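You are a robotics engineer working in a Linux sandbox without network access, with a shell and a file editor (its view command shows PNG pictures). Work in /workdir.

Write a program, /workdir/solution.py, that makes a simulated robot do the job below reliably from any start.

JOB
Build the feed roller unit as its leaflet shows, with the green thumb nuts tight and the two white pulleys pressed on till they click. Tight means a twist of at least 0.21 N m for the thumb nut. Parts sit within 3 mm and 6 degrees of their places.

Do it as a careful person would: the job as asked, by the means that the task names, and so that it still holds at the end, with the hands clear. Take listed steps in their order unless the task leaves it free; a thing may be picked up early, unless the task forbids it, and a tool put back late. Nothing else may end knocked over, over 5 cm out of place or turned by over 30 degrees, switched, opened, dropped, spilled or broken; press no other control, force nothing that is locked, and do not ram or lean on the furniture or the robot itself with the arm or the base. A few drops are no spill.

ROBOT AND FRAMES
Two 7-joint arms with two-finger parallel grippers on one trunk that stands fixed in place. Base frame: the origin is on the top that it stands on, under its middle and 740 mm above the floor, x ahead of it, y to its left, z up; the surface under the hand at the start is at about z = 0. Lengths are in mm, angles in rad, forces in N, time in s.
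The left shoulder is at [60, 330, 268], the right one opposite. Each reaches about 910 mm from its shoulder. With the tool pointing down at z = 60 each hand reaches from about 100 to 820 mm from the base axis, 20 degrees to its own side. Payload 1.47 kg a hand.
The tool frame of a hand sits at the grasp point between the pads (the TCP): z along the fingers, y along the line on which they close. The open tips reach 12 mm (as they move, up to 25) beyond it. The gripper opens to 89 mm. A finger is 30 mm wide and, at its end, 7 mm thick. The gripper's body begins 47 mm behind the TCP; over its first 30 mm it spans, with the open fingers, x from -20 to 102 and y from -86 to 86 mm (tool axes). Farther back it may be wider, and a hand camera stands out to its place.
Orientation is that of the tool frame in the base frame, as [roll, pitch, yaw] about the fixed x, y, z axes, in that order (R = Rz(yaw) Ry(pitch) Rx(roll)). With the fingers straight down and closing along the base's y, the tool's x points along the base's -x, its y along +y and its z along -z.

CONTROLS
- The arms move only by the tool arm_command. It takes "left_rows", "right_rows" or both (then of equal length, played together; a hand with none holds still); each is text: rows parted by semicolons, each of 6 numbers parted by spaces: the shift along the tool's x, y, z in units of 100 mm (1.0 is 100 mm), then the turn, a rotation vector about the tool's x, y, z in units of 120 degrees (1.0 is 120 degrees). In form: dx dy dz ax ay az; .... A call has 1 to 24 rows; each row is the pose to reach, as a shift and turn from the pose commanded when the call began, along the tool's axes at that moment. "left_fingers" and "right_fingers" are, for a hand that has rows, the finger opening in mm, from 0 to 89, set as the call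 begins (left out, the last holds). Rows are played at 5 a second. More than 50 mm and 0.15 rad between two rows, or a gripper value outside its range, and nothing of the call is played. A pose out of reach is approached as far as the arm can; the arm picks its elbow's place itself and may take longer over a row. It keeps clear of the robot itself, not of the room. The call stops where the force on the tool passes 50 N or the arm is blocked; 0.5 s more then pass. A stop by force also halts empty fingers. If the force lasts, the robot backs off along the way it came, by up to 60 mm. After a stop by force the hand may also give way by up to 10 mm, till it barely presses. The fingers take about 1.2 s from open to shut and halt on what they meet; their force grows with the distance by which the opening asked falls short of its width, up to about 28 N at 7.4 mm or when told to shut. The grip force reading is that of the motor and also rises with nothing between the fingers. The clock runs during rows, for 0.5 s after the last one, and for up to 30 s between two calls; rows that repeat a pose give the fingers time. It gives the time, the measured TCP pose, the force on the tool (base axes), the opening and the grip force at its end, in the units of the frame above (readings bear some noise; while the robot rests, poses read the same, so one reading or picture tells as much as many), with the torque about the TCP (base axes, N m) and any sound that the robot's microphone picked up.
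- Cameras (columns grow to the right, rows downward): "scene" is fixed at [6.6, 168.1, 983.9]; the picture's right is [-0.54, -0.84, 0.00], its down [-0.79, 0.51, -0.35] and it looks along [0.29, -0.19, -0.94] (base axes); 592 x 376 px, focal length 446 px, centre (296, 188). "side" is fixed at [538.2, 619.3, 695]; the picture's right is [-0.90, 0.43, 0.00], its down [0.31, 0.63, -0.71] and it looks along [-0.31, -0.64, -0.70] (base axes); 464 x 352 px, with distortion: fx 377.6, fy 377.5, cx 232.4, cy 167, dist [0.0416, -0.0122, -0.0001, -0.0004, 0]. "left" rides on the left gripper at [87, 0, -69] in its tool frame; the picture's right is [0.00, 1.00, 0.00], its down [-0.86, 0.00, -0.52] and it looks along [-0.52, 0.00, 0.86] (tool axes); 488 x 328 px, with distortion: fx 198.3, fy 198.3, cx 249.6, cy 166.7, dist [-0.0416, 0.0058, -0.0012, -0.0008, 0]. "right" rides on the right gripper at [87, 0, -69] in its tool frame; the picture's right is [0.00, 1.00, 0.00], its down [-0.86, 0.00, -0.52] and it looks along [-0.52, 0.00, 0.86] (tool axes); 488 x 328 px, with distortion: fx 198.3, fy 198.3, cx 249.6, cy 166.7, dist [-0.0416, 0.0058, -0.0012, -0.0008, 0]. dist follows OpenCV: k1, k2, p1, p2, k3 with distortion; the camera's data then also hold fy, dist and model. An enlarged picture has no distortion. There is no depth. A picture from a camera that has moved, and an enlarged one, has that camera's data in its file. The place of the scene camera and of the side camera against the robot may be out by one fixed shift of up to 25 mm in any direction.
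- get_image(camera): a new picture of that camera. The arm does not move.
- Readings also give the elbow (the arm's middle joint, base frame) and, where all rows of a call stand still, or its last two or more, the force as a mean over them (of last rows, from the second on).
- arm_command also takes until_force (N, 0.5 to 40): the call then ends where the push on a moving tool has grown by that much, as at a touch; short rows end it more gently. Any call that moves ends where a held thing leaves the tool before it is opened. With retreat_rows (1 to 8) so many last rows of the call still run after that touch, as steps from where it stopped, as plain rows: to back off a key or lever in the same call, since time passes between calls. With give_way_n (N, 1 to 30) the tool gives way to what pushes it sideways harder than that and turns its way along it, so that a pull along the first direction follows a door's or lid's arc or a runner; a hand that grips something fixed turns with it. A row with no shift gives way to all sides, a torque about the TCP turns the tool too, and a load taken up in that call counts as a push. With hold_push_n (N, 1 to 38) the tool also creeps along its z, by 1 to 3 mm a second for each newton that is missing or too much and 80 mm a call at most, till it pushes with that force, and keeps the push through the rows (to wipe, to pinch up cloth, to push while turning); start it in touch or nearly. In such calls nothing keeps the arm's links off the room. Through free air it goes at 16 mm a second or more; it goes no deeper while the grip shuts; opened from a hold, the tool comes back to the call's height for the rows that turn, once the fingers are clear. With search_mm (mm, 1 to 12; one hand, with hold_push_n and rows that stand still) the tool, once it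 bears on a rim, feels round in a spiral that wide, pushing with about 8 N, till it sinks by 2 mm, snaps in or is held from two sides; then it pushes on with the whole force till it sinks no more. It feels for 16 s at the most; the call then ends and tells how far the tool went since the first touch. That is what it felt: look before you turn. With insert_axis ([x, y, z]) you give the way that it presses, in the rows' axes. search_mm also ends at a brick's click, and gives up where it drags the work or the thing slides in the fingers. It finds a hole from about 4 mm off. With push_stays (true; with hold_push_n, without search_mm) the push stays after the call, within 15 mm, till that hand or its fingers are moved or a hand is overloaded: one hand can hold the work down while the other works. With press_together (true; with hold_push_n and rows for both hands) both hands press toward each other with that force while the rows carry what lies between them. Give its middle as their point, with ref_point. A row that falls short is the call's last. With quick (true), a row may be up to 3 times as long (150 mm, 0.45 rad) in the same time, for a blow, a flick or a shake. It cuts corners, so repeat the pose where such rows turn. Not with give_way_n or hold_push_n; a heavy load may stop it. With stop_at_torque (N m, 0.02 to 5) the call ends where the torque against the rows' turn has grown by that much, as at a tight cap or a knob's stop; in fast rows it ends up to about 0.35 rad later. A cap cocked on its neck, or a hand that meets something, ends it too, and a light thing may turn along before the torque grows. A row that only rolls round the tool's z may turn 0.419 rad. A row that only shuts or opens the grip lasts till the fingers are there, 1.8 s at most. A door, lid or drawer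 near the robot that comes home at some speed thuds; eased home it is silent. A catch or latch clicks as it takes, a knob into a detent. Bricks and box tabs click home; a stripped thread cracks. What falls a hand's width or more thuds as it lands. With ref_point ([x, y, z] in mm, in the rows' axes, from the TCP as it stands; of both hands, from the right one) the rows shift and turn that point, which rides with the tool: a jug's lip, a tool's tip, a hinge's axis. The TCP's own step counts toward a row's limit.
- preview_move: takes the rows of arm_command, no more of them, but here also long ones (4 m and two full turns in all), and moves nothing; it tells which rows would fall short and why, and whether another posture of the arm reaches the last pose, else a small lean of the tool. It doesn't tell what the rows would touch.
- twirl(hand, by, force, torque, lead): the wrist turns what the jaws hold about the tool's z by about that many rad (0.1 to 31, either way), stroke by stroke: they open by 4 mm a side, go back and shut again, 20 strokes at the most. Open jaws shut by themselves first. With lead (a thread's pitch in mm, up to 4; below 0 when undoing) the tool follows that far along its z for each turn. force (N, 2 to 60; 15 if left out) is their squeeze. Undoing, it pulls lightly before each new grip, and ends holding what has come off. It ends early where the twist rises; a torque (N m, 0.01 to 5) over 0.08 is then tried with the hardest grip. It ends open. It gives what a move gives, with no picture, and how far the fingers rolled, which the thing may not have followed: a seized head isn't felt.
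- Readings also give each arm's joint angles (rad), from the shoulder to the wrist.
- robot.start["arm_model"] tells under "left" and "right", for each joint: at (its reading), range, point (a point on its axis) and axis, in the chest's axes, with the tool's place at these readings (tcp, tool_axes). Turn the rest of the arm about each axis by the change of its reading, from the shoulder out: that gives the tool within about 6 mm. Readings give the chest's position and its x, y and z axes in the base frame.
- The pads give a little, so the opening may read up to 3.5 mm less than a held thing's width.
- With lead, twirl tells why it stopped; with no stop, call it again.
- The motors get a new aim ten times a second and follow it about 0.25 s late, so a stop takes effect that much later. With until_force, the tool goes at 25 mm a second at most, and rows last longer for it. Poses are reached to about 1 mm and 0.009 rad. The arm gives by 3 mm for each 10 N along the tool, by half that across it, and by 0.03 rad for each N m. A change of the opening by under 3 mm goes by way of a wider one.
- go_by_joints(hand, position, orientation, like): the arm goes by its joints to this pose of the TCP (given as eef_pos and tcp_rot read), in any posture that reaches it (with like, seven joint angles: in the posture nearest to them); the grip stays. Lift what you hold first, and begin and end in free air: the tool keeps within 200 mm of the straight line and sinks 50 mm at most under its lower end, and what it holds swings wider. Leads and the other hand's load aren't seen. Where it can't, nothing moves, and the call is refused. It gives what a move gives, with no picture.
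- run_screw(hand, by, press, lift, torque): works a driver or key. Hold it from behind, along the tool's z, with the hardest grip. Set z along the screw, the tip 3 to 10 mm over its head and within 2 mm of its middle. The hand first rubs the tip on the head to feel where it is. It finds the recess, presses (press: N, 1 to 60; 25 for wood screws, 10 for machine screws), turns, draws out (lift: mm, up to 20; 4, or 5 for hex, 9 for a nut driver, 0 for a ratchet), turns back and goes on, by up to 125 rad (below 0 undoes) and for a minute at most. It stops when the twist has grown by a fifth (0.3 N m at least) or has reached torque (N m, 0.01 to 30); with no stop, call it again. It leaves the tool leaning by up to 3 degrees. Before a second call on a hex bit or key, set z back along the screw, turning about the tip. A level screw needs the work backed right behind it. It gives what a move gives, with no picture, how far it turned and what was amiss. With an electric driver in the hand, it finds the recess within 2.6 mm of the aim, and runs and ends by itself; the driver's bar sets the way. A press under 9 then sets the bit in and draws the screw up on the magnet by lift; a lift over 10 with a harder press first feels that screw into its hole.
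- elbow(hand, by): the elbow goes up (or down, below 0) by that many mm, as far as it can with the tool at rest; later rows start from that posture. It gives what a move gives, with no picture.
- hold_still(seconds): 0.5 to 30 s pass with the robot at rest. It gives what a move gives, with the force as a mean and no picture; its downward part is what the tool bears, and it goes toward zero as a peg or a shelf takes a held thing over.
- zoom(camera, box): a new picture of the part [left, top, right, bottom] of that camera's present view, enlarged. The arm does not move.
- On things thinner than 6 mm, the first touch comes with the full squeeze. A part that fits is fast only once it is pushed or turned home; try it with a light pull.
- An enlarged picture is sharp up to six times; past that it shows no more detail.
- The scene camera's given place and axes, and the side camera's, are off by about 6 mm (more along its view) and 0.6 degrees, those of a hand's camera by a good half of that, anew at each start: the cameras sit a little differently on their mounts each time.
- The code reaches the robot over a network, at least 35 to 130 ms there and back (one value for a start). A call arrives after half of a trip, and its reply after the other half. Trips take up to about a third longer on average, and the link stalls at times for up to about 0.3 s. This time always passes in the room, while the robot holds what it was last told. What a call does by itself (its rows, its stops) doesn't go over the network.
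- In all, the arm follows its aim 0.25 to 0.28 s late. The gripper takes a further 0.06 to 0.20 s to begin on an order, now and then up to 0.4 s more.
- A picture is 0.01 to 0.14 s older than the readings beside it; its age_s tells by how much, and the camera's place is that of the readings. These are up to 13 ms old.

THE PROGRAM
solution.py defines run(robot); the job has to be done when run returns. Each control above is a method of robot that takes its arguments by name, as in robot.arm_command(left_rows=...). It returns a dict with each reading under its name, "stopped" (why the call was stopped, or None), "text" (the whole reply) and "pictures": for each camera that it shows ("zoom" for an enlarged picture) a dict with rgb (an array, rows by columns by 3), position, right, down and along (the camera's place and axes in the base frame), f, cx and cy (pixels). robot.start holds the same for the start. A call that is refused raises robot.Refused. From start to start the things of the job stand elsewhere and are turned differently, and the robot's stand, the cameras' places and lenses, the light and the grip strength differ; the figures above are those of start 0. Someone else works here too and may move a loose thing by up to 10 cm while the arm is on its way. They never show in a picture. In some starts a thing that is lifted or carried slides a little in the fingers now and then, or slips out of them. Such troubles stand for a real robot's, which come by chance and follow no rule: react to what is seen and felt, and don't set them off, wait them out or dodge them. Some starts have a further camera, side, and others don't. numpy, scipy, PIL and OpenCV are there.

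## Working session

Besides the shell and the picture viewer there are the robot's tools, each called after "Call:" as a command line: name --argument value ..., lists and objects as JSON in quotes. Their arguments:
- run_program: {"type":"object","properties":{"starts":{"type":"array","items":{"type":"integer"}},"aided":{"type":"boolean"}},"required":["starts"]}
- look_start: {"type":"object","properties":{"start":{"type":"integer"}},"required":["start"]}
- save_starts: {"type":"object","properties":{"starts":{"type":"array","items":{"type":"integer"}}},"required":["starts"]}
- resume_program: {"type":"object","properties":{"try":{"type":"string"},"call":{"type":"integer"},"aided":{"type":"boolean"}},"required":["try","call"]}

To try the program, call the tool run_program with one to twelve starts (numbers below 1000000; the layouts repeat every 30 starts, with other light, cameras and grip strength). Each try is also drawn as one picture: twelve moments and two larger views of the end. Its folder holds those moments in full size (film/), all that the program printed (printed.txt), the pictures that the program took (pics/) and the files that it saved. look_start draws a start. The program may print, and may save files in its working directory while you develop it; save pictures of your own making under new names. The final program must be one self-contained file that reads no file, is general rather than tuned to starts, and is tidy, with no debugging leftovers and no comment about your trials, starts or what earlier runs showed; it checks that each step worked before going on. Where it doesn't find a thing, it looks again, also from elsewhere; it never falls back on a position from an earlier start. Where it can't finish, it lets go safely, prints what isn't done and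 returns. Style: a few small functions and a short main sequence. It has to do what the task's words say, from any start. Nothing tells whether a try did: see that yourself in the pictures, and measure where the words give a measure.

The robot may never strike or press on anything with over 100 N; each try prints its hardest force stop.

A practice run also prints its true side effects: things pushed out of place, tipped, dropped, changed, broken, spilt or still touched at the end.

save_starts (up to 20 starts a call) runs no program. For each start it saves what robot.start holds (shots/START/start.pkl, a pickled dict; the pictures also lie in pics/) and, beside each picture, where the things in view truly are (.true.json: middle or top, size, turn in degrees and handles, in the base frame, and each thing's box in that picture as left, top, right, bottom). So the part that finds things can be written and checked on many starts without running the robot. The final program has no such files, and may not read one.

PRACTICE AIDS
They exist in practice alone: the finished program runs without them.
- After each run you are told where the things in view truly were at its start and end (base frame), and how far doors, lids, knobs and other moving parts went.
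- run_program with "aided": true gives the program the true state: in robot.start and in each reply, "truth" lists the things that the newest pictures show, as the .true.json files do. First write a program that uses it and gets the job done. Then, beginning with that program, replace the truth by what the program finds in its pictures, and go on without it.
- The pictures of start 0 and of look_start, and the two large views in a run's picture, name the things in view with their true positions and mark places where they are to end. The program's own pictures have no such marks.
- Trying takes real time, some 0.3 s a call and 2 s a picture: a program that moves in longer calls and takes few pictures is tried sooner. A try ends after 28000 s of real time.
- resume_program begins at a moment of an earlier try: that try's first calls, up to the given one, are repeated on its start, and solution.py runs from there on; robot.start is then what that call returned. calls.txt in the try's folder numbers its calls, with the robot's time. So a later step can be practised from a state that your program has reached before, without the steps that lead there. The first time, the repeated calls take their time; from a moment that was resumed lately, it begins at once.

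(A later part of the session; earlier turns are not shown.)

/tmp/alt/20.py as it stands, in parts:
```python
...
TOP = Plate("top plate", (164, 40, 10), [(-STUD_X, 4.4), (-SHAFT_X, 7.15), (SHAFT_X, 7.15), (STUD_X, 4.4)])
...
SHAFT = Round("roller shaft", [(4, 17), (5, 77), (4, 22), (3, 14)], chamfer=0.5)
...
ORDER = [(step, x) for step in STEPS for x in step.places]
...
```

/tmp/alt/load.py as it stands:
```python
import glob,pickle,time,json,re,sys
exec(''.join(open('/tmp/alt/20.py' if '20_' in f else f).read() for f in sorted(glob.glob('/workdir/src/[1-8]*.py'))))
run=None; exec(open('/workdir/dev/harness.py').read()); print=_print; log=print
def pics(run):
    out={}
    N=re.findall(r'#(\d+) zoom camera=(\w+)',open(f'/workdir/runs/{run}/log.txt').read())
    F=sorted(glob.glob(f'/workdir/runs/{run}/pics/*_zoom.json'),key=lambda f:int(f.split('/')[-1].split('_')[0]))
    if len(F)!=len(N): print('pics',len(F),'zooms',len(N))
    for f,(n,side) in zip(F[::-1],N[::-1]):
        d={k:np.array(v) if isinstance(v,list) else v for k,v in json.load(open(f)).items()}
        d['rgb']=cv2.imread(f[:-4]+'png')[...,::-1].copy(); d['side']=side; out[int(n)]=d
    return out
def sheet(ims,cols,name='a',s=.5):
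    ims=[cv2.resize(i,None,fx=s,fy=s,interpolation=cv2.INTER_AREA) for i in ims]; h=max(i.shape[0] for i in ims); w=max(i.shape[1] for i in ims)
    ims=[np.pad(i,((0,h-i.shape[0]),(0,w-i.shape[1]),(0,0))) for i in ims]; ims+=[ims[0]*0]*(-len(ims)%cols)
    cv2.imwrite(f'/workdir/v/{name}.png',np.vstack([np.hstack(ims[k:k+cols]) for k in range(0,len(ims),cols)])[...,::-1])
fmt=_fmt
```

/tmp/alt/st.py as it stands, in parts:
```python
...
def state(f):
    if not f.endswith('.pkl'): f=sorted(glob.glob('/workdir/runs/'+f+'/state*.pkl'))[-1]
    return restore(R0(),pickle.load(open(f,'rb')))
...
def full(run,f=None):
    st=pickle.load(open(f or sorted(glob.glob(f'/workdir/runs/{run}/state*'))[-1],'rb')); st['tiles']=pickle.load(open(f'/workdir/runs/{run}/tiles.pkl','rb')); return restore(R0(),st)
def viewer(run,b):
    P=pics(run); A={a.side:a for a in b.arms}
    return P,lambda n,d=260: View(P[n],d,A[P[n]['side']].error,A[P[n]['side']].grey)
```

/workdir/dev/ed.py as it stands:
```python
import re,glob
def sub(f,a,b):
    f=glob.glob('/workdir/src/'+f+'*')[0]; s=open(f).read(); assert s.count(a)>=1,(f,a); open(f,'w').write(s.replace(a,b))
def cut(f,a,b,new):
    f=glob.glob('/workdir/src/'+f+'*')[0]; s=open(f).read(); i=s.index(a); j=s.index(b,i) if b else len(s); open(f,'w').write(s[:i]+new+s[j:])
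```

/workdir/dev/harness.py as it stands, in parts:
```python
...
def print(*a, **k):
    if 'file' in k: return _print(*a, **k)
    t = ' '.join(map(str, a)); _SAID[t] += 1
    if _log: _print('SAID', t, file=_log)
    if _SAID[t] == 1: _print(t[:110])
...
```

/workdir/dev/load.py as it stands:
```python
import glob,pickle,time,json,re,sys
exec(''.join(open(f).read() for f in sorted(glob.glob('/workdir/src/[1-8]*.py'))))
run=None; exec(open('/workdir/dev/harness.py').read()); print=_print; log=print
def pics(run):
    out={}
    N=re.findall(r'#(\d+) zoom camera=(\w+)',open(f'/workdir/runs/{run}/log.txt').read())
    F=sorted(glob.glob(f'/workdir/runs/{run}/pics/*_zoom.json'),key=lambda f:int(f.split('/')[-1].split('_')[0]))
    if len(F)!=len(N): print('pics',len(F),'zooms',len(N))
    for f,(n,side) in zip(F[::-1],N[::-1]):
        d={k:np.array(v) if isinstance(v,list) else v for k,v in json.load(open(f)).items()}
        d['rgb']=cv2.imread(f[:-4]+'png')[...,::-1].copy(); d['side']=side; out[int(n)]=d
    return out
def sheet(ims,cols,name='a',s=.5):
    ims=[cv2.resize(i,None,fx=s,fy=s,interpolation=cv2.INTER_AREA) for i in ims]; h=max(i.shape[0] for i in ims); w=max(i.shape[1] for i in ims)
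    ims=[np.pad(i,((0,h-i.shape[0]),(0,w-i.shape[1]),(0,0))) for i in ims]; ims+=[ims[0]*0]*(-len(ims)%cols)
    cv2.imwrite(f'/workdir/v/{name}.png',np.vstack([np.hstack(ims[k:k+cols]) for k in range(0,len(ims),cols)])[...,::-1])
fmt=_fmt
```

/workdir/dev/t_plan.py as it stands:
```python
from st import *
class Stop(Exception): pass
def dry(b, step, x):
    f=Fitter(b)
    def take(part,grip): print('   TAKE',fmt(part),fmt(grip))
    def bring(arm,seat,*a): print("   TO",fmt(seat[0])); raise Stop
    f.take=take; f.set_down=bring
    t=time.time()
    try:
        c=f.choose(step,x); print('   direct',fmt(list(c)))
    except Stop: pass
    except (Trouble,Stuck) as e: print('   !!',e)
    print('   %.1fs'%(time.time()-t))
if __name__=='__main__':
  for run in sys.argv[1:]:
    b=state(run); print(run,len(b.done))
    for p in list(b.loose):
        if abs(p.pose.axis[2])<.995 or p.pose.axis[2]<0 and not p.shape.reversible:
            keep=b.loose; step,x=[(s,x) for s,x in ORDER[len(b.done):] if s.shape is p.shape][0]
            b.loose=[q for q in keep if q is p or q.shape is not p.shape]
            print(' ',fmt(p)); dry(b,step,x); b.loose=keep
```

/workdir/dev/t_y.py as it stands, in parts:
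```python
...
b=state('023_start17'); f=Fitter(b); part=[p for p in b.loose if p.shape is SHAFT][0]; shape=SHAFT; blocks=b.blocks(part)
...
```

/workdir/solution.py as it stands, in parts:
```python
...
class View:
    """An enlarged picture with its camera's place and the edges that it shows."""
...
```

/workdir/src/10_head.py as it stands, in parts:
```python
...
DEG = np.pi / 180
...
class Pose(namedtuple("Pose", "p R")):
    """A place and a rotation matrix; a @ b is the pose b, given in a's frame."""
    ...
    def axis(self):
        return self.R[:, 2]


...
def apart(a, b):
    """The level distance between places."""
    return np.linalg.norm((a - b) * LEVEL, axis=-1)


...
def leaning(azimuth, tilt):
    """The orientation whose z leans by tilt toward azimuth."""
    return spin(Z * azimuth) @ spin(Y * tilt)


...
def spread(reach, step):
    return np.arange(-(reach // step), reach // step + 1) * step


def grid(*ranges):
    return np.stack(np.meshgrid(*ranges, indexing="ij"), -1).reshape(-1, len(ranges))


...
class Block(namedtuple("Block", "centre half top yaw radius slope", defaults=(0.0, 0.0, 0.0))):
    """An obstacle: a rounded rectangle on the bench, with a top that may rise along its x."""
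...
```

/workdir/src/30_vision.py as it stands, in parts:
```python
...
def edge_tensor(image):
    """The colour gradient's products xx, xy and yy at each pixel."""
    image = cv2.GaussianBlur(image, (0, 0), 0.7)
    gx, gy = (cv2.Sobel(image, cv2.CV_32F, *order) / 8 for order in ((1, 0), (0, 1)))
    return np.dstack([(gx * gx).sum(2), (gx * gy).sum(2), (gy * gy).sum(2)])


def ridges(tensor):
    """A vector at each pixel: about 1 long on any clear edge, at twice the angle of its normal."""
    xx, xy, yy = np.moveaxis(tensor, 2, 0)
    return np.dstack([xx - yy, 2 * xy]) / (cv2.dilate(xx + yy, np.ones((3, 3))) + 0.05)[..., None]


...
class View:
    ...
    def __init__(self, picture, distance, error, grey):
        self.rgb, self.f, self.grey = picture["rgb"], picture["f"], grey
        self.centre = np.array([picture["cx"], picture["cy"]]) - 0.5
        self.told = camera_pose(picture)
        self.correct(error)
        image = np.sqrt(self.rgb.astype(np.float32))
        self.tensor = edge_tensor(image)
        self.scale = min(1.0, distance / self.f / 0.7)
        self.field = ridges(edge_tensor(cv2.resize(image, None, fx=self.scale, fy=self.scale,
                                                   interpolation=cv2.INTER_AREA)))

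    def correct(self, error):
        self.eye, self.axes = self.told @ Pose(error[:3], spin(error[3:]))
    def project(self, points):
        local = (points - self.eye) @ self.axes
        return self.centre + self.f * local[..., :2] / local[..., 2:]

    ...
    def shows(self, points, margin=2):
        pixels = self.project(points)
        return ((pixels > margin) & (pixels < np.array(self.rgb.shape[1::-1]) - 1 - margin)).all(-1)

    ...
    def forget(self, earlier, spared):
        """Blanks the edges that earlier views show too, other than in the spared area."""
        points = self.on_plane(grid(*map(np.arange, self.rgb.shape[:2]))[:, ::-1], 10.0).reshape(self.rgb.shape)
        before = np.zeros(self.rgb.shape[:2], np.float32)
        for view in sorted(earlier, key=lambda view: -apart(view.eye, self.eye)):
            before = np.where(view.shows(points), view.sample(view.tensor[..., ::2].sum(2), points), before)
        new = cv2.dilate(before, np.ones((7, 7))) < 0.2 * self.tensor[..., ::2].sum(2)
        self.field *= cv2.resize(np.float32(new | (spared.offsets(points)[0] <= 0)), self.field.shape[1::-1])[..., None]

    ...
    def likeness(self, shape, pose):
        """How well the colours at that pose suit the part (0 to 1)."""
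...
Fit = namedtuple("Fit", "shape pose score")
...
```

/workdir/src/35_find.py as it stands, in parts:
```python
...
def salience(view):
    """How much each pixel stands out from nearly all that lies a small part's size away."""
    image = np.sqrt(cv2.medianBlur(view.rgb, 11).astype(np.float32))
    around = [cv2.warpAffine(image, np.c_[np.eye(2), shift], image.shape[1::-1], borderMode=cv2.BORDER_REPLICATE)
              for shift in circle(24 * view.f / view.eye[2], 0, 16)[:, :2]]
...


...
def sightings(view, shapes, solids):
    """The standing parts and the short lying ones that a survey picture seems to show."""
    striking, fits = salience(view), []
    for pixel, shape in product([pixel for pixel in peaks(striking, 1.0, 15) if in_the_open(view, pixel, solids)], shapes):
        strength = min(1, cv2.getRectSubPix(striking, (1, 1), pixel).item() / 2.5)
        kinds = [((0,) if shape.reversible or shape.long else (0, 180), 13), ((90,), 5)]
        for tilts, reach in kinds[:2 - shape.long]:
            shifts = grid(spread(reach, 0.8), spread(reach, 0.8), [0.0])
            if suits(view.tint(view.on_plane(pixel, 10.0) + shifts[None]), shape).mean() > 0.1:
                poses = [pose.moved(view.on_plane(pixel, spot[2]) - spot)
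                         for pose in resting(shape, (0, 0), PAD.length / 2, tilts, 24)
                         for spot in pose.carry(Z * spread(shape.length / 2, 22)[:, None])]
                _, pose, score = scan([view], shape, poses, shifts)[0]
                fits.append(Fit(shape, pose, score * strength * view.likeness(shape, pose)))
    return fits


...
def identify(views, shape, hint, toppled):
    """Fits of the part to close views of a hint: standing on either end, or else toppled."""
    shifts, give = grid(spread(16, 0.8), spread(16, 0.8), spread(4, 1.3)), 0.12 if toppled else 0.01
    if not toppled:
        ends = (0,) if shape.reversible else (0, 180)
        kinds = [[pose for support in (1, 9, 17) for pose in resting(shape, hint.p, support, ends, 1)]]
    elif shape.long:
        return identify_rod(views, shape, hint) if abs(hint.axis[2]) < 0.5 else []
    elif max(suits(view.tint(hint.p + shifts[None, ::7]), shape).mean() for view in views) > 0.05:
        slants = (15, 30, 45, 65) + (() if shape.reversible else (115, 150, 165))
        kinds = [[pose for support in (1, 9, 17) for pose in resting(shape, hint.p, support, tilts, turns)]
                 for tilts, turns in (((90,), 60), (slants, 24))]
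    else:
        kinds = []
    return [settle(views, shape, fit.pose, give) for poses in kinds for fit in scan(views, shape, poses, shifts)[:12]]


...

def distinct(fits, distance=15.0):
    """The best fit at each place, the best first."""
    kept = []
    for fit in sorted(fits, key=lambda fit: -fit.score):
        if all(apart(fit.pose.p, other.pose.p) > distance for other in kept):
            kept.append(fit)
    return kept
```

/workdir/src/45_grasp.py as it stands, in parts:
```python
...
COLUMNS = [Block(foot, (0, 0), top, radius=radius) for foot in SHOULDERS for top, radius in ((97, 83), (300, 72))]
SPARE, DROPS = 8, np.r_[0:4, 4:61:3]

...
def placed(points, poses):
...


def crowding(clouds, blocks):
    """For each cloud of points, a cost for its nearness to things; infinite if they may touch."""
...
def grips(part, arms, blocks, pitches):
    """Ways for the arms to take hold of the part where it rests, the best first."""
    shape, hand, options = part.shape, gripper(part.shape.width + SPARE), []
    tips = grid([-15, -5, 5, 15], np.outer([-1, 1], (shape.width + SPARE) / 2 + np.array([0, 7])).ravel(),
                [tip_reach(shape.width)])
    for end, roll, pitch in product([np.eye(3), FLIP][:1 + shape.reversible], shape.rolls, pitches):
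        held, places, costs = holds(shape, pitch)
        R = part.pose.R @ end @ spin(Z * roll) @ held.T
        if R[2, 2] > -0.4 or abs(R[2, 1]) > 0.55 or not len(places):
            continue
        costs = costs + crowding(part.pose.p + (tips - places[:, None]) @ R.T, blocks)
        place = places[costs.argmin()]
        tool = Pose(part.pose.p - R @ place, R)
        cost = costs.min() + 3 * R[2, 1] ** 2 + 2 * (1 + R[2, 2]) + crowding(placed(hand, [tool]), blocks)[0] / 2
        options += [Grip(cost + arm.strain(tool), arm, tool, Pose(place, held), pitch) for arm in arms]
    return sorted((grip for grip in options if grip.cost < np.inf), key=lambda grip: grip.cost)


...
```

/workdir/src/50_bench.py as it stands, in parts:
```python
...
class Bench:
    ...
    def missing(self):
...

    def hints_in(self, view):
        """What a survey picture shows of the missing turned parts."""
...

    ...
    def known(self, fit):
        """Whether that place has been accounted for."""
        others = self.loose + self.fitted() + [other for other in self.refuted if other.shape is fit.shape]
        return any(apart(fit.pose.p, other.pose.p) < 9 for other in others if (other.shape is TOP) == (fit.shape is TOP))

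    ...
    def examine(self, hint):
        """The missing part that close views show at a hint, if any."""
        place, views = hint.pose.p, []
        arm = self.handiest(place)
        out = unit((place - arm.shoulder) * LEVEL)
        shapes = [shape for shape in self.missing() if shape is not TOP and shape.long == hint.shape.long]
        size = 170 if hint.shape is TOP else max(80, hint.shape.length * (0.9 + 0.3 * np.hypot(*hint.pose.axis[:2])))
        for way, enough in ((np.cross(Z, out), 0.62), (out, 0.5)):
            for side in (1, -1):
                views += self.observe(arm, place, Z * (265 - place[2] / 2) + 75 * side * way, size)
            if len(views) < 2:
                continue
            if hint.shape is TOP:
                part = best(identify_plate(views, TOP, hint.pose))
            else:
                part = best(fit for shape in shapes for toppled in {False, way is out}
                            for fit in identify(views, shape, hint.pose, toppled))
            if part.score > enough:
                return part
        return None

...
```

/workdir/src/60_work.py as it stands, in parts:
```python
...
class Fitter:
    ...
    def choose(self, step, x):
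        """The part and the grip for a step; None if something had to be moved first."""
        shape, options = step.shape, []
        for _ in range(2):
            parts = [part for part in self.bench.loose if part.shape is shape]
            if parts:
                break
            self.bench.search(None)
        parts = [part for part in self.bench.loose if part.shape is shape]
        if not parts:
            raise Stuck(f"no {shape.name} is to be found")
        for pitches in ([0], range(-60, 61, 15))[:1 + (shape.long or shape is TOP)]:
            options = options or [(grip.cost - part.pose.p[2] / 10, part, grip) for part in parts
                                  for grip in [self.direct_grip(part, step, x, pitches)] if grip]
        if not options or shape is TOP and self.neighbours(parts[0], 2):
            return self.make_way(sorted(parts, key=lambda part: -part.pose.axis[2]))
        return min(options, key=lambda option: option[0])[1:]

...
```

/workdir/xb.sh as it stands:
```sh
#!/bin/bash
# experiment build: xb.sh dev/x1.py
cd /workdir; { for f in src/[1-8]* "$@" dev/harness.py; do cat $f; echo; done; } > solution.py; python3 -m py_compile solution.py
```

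View /workdir/v/a.png

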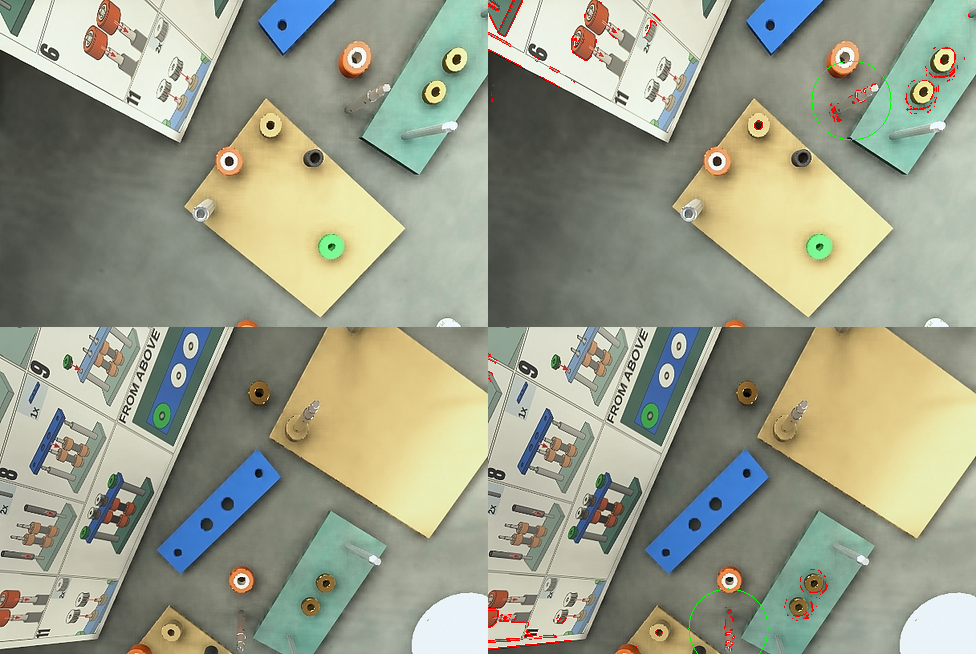

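```bash
cd /workdir; PYTHONPATH=dev python3 - <<'EOF'
from ed import *
sub('30','''        self.field = ridges(edge_tensor(cv2.resize(image, None, fx=self.scale, fy=self.scale,
                                                   interpolation=cv2.INTER_AREA)))
''','''        self.field = ridges(edge_tensor(cv2.resize(image, None, fx=self.scale, fy=self.scale,
                                                   interpolation=cv2.INTER_AREA)))
        self.news = 0.0
''')
sub('30','''"""Blanks the edges that earlier views show too, other than in the spared area."""''','''"""Blanks the edges that earlier views show too, other than in the spared area, and notes where others crowd."""''')
sub('30','''        self.field *= cv2.resize(np.float32(new | ''','''        self.news = cv2.GaussianBlur(np.float32(new & (self.tensor[..., ::2].sum(2) > 0.08)), (0, 0), 6)
        self.field *= cv2.resize(np.float32(new | ''')
sub('35','striking, fits = salience(view), []','striking, fits = np.maximum(salience(view), 10 * view.news), []')
sub('35','''    if not toppled:
        ends = (0,) if shape.reversible else (0, 180)
''','''    if not toppled:
        ends, reach = (0,) if shape.reversible else (0, 180), 32 if shape.long else 16
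        shifts = grid(spread(reach, 0.8), spread(reach, 0.8), spread(4, 1.3))
''')
sub('50','(out, 0.5))','(out, 0.44 if hint.shape.long else 0.5))')
EOF
cat > dev/t_c.py <<'EOF'
from st import *
run,true,first=sys.argv[1],np.array(eval(sys.argv[2])),int(sys.argv[3]); b=full(run); P,V=viewer(run,b)
b.loose=[p for p in b.loose if p is not min([q for q in b.loose if q.shape is SHAFT],key=lambda q:apart(q.pose.p,np.array(eval(sys.argv[4]))))]; print(b.missing())
k=0
for n in sorted(P):
    if n>first and P[n]['position'][2]>450 and k<10:
        v=V(n,500); k+=1
        v.forget(b.tiles,Block(b.base.p*Y,(700,0),0)); t=time.time()
        H=distinct(b.hints_in(v)); u,w=v.project(true).astype(int)
        print(n,v.shows(true) and v.news[w-20:w+20,u-20:u+20].max(initial=0).round(2),[(h.pose.p.round().tolist(),round(float(h.score),2),'T'*int(apart(h.pose.p,true)<35)) for h in H[:5]],'%.0fs'%(time.time()-t))
EOF
cd dev; python3 t_c.py 023_start18 "(329.5,-217.5,65.)" 360 "(396,-158,0)"; python3 t_c.py 023_start19 "(153,-220,5.)" 356 "(395,-343,0)"
```

```text
Counter({<load.Round object at 0x7fe68d56f250>: 1})
362 0.51 [] 1s
364 0.28 [([542.0, -56.0, 12.0], 0.29, ''), ([331.0, -220.0, 69.0], 0.18, 'T')] 1s
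367 False [] 1s
370 0.46 [([331.0, -219.0, 69.0], 0.25, 'T')] 1s
372 0.27 [] 1s
375 False [] 1s
378 False [] 1s
380 False [] 1s
383 False [] 1s
385 False [] 1s
Counter({<load.Round object at 0x7fe17b9bf250>: 1})
358 0.56 [([155.0, -223.0, 12.0], 0.28, 'T')] 2s
360 0.54 [([155.0, -220.0, 12.0], 0.24, 'T')] 1s
362 0.41 [([157.0, -219.0, 12.0], 0.35, 'T')] 1s
375 False [] 0s
412 0.43 [([154.0, -214.0, 12.0], 0.32, 'T'), ([151.0, -183.0, 69.0], 0.28, '')] 1s
414 0.32 [] 1s
417 False [] 0s
420 False [] 0s
422 False [] 1s
425 False [] 0s
```

```bash
cd /workdir; PYTHONPATH=dev python3 - <<'EOF'
from ed import *
sub('30','        self.news = 0.0\n','        self.news = np.zeros(self.rgb.shape[:2], np.float32)\n')
sub('35','''        strength = min(1, cv2.getRectSubPix(striking, (1, 1), pixel).item() / 2.5)
''','''        strength, news = (cv2.getRectSubPix(image, (1, 1), pixel).item() for image in (striking, view.news))
''')
sub('35','score * strength * view.likeness(shape, pose)','(score + news / 3) * min(1, strength / 2.5) * view.likeness(shape, pose)')
EOF
cd dev; python3 t_c.py 023_start18 "(329.5,-217.5,65.)" 360 "(396,-158,0)"; python3 t_c.py 023_start19 "(153,-220,5.)" 356 "(395,-343,0)";  python3 t_c.py 023_start20 "(316,-90,5.)" 346 "(382,-237,0)"
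```

```text
Counter({<load.Round object at 0x7f957c7a3390>: 1})
362 0.51 [([330.0, -216.0, 69.0], 0.31, 'T'), ([277.0, -268.0, 69.0], 0.19, '')] 1s
364 0.28 [([542.0, -56.0, 12.0], 0.29, ''), ([331.0, -220.0, 69.0], 0.27, 'T'), ([533.0, -94.0, 69.0], 0.25, '')] 1s
367 False [] 0s
370 0.46 [([330.0, -220.0, 69.0], 0.36, 'T')] 1s
372 0.27 [([281.0, -167.0, 69.0], 0.33, '')] 0s
375 False [] 0s
378 False [] 1s
380 False [([327.0, -223.0, 69.0], 0.25, 'T')] 1s
383 False [] 1s
385 False [([115.0, 147.0, 69.0], 0.28, ''), ([96.0, 186.0, 69.0], 0.24, '')] 1s
Counter({<load.Round object at 0x7fcddfdf3390>: 1})
358 0.56 [([214.0, -209.0, 69.0], 0.28, ''), ([155.0, -223.0, 12.0], 0.28, 'T'), ([197.0, -271.0, 69.0], 0.21, ''), ([273.0, -219.0, 69.0], 0.17, ''), ([194.0, -292.0, 69.0], 0.16, '')] 1s
360 0.54 [([204.0, -197.0, 69.0], 0.28, ''), ([155.0, -220.0, 12.0], 0.24, 'T'), ([209.0, -266.0, 69.0], 0.21, ''), ([202.0, -290.0, 69.0], 0.19, ''), ([267.0, -215.0, 69.0], 0.16, '')] 1s
362 0.41 [([157.0, -219.0, 12.0], 0.35, 'T'), ([153.0, -161.0, 69.0], 0.28, ''), ([205.0, -238.0, 69.0], 0.2, ''), ([218.0, -204.0, 69.0], 0.18, '')] 2s
375 False [] 1s
412 0.43 [([151.0, -169.0, 69.0], 0.53, ''), ([154.0, -214.0, 12.0], 0.32, 'T')] 3s
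414 0.32 [([215.0, -283.0, 69.0], 0.17, '')] 2s
417 False [] 0s
420 False [] 2s
422 False [] 1s
425 False [] 1s
Counter({<load.Round object at 0x7fdb4d627390>: 1})
348 False [([334.0, -191.0, 69.0], 0.36, '')] 3s
350 0.5 [([329.0, -147.0, 69.0], 0.27, ''), ([320.0, -116.0, 12.0], 0.25, 'T'), ([318.0, -85.0, 12.0], 0.25, 'T')] 1s
352 0.0 [([328.0, -156.0, 69.0], 0.35, ''), ([112.0, -146.0, 69.0], 0.27, ''), ([85.0, -193.0, 69.0], 0.24, ''), ([324.0, -132.0, 12.0], 0.18, '')] 5s
354 0.7 [([320.0, -125.0, 69.0], 0.29, 'T'), ([312.0, -90.0, 12.0], 0.29, 'T'), ([315.0, -65.0, 69.0], 0.26, 'T')] 6s
357 False [([320.0, -34.0, 69.0], 0.24, '')] 4s
360 False [] 1s
362 False [] 0s
365 False [] 2s
368 False [] 1s
371 False [] 1s
```

```bash
cd /workdir; PYTHONPATH=dev python3 - <<'EOF'
from ed import *
sub('45','''        costs = costs + crowding(part.pose.p + (tips - places[:, None]) @ R.T, blocks)
''','''        costs = costs + crowding(part.pose.p + (tips - places[:, None]) @ R.T + Z * GRAZE, blocks)
''')
sub('45','''        cost = costs.min() + 3 * R[2, 1] ** 2 + 2 * (1 + R[2, 2]) + crowding(placed(hand, [tool]), blocks)[0] / 2
''','''        near = crowding(placed(hand, [tool]) + Z * GRAZE, blocks)[0]
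        cost = costs.min() + 3 * R[2, 1] ** 2 + 2 * (1 + R[2, 2]) + near / 2
''')
sub('45','SPARE, DROPS = 8, np.r_[0:4, 4:61:3]','SPARE, GRAZE, DROPS = 8, 1.0, np.r_[0:4, 4:61:3]')
sub('60','([0], range(-60, 61, 15))','([0], (-70, *range(-60, 61, 15), 70))')
sub('35','''def distinct(fits, distance=15.0):
    """The best fit at each place, the best first."""
    kept = []
    for fit in sorted(fits, key=lambda fit: -fit.score):
        if all(apart(fit.pose.p, other.pose.p) > distance for other in kept):
''','''def sprawls(fit):
    """Whether this is a part that covers a long stretch of the bench."""
    return fit.shape is TOP or fit.shape.long and abs(fit.pose.axis[2]) < 0.5


def distinct(fits, distance=15.0):
    """The best fit at each place, the best first."""
    kept = []
    for fit in sorted(fits, key=lambda fit: -fit.score):
        if all(apart(fit.pose.p, other.pose.p) > distance or sprawls(fit) != sprawls(other) for other in kept):
''')
sub('50','if (other.shape is TOP) == (fit.shape is TOP))','if sprawls(other) == sprawls(fit))')
EOF
cat > dev/t_d.py <<'EOF'
from t_plan import *
for run,p,az,tilt in (('023_start19',(153.1,-219.4,3.7),-90,89),('023_start20',(315.6,-88.8,3.9),95,90),('023_start16',(201.2,444.5,15.4),10,79),('023_start16',(168.5,585.3,9.1),10,84),('023_start17',(327.6,263.2,13.),-81,90),('023_start17',(280.7,649.,12.2),140,90)):
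    b=state(run); b.loose=[q for q in b.loose if q.shape is not SHAFT]+[Fit(SHAFT,Pose(np.array(p),leaning(az*DEG,tilt*DEG)),1)]
    for n in (2,3):
        b.done=ORDER[:n]; print(run,p,n,b.base.p.round()); dry(b,*ORDER[n])
EOF
cd dev; python3 t_d.py | grep -v '^   [0-9.]*s$'
```

```text
023_start19 (153.1, -219.4, 3.7) 2 [ 263. -191.    7.]
   TAKE shaft [ 153.1 -219.4    3.7] t89/-90 s1.00 grip 9.1 right pitch 105 tool [ 153.1 -206.4   28.9] tilt 16 yaw 90 held [-5.6  0.  27.8]
   TO [300.  -10.7  13. ] ax[-28.6  49.6   0. ]
023_start19 (153.1, -219.4, 3.7) 3 [ 263. -191.    7.]
   TAKE shaft [ 153.1 -219.4    3.7] t89/-90 s1.00 grip 9.1 right pitch 105 tool [ 153.1 -206.4   28.9] tilt 16 yaw 90 held [-5.6  0.  27.8]
   TO [300.  -10.7  13. ] ax[-28.6  49.6   0. ]
023_start20 (315.6, -88.8, 3.9) 2 [261. -89.   7.]
   TAKE bush [343.2 -59.9   9.2] t0/137 s0.77 grip 2.7 right pitch 20 tool [341.4 -59.9  38.3] tilt 20 yaw -0 held [11.6  0.  26.7]
   TO [160.   50.7   9.3] ax[ 0.   0.  57.3]
023_start20 (315.6, -88.8, 3.9) 3 [261. -89.   7.]
   TAKE bush [343.2 -59.9   9.2] t0/137 s0.77 grip 2.7 right pitch 20 tool [341.4 -59.9  38.3] tilt 20 yaw -0 held [11.6  0.  26.7]
   TO [160.   50.7   9.3] ax[ 0.   0.  57.3]
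023_start16 (201.2, 444.5, 15.4) 2 [261. 409.   8.]
   direct [shaft [201.2 444.5  15.4] t79/10 s1.00 | grip 6.8 left pitch -60 tool [201.2 435.2  36.1] tilt 29 yaw 22 held [ 9.3  0.  20.7]]
023_start16 (201.2, 444.5, 15.4) 3 [261. 409.   8.]
   TAKE shaft [201.2 444.5  15.4] t79/10 s1.00 grip 3.8 left pitch 90 tool [188.8 451.9  34.9] tilt 26 yaw -170 held [-7.   0.  23.2]
   TO [200.  708.6   5. ] ax[  9.9 -56.4   0. ]
023_start16 (168.5, 585.3, 9.1) 2 [261. 409.   8.]
   direct [shaft [168.5 585.3   9.1] t84/10 s1.00 | grip 4.9 left pitch 60 tool [173.2 586.1  32.9] tilt 24 yaw -170 held [-5.3  0.  23.7]]
023_start16 (168.5, 585.3, 9.1) 3 [261. 409.   8.]
   direct [shaft [168.5 585.3   9.1] t84/10 s1.00 | grip 5.1 left pitch 45 tool [176.8 586.8  32.2] tilt 39 yaw -170 held [-8.   0.  23.2]]
023_start17 (327.6, 263.2, 13.0) 2 [261. 408.   8.]
   direct [shaft [327.6 263.2  13. ] t90/-81 s1.00 | grip 9.3 left pitch -70 tool [331.  241.6  38. ] tilt 20 yaw -81 held [-12.   0.  31.]]
023_start17 (327.6, 263.2, 13.0) 3 [261. 408.   8.]
   direct [shaft [327.6 263.2  13. ] t90/-81 s1.00 | grip 9.5 left pitch -70 tool [331.  241.6  38. ] tilt 20 yaw -81 held [-12.   0.  31.]]
023_start17 (280.7, 649.0, 12.2) 2 [261. 408.   8.]
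   direct [shaft [280.7 649.   12.2] t90/140 s1.00 | grip 8.6 left pitch 70 tool [267.1 660.4  37.7] tilt 20 yaw -40 held [ 8.  0. 30.]]
023_start17 (280.7, 649.0, 12.2) 3 [261. 408.   8.]
   direct [shaft [280.7 649.   12.2] t90/140 s1.00 | grip 8.9 left pitch -70 tool [267.1 660.4  37.7] tilt 20 yaw 140 held [-8.  0. 30.]]
```

```bash
cd /workdir; ./xb.sh; python3 -m pyflakes solution.py 2>/dev/null | head
```

```text
(no output)
```

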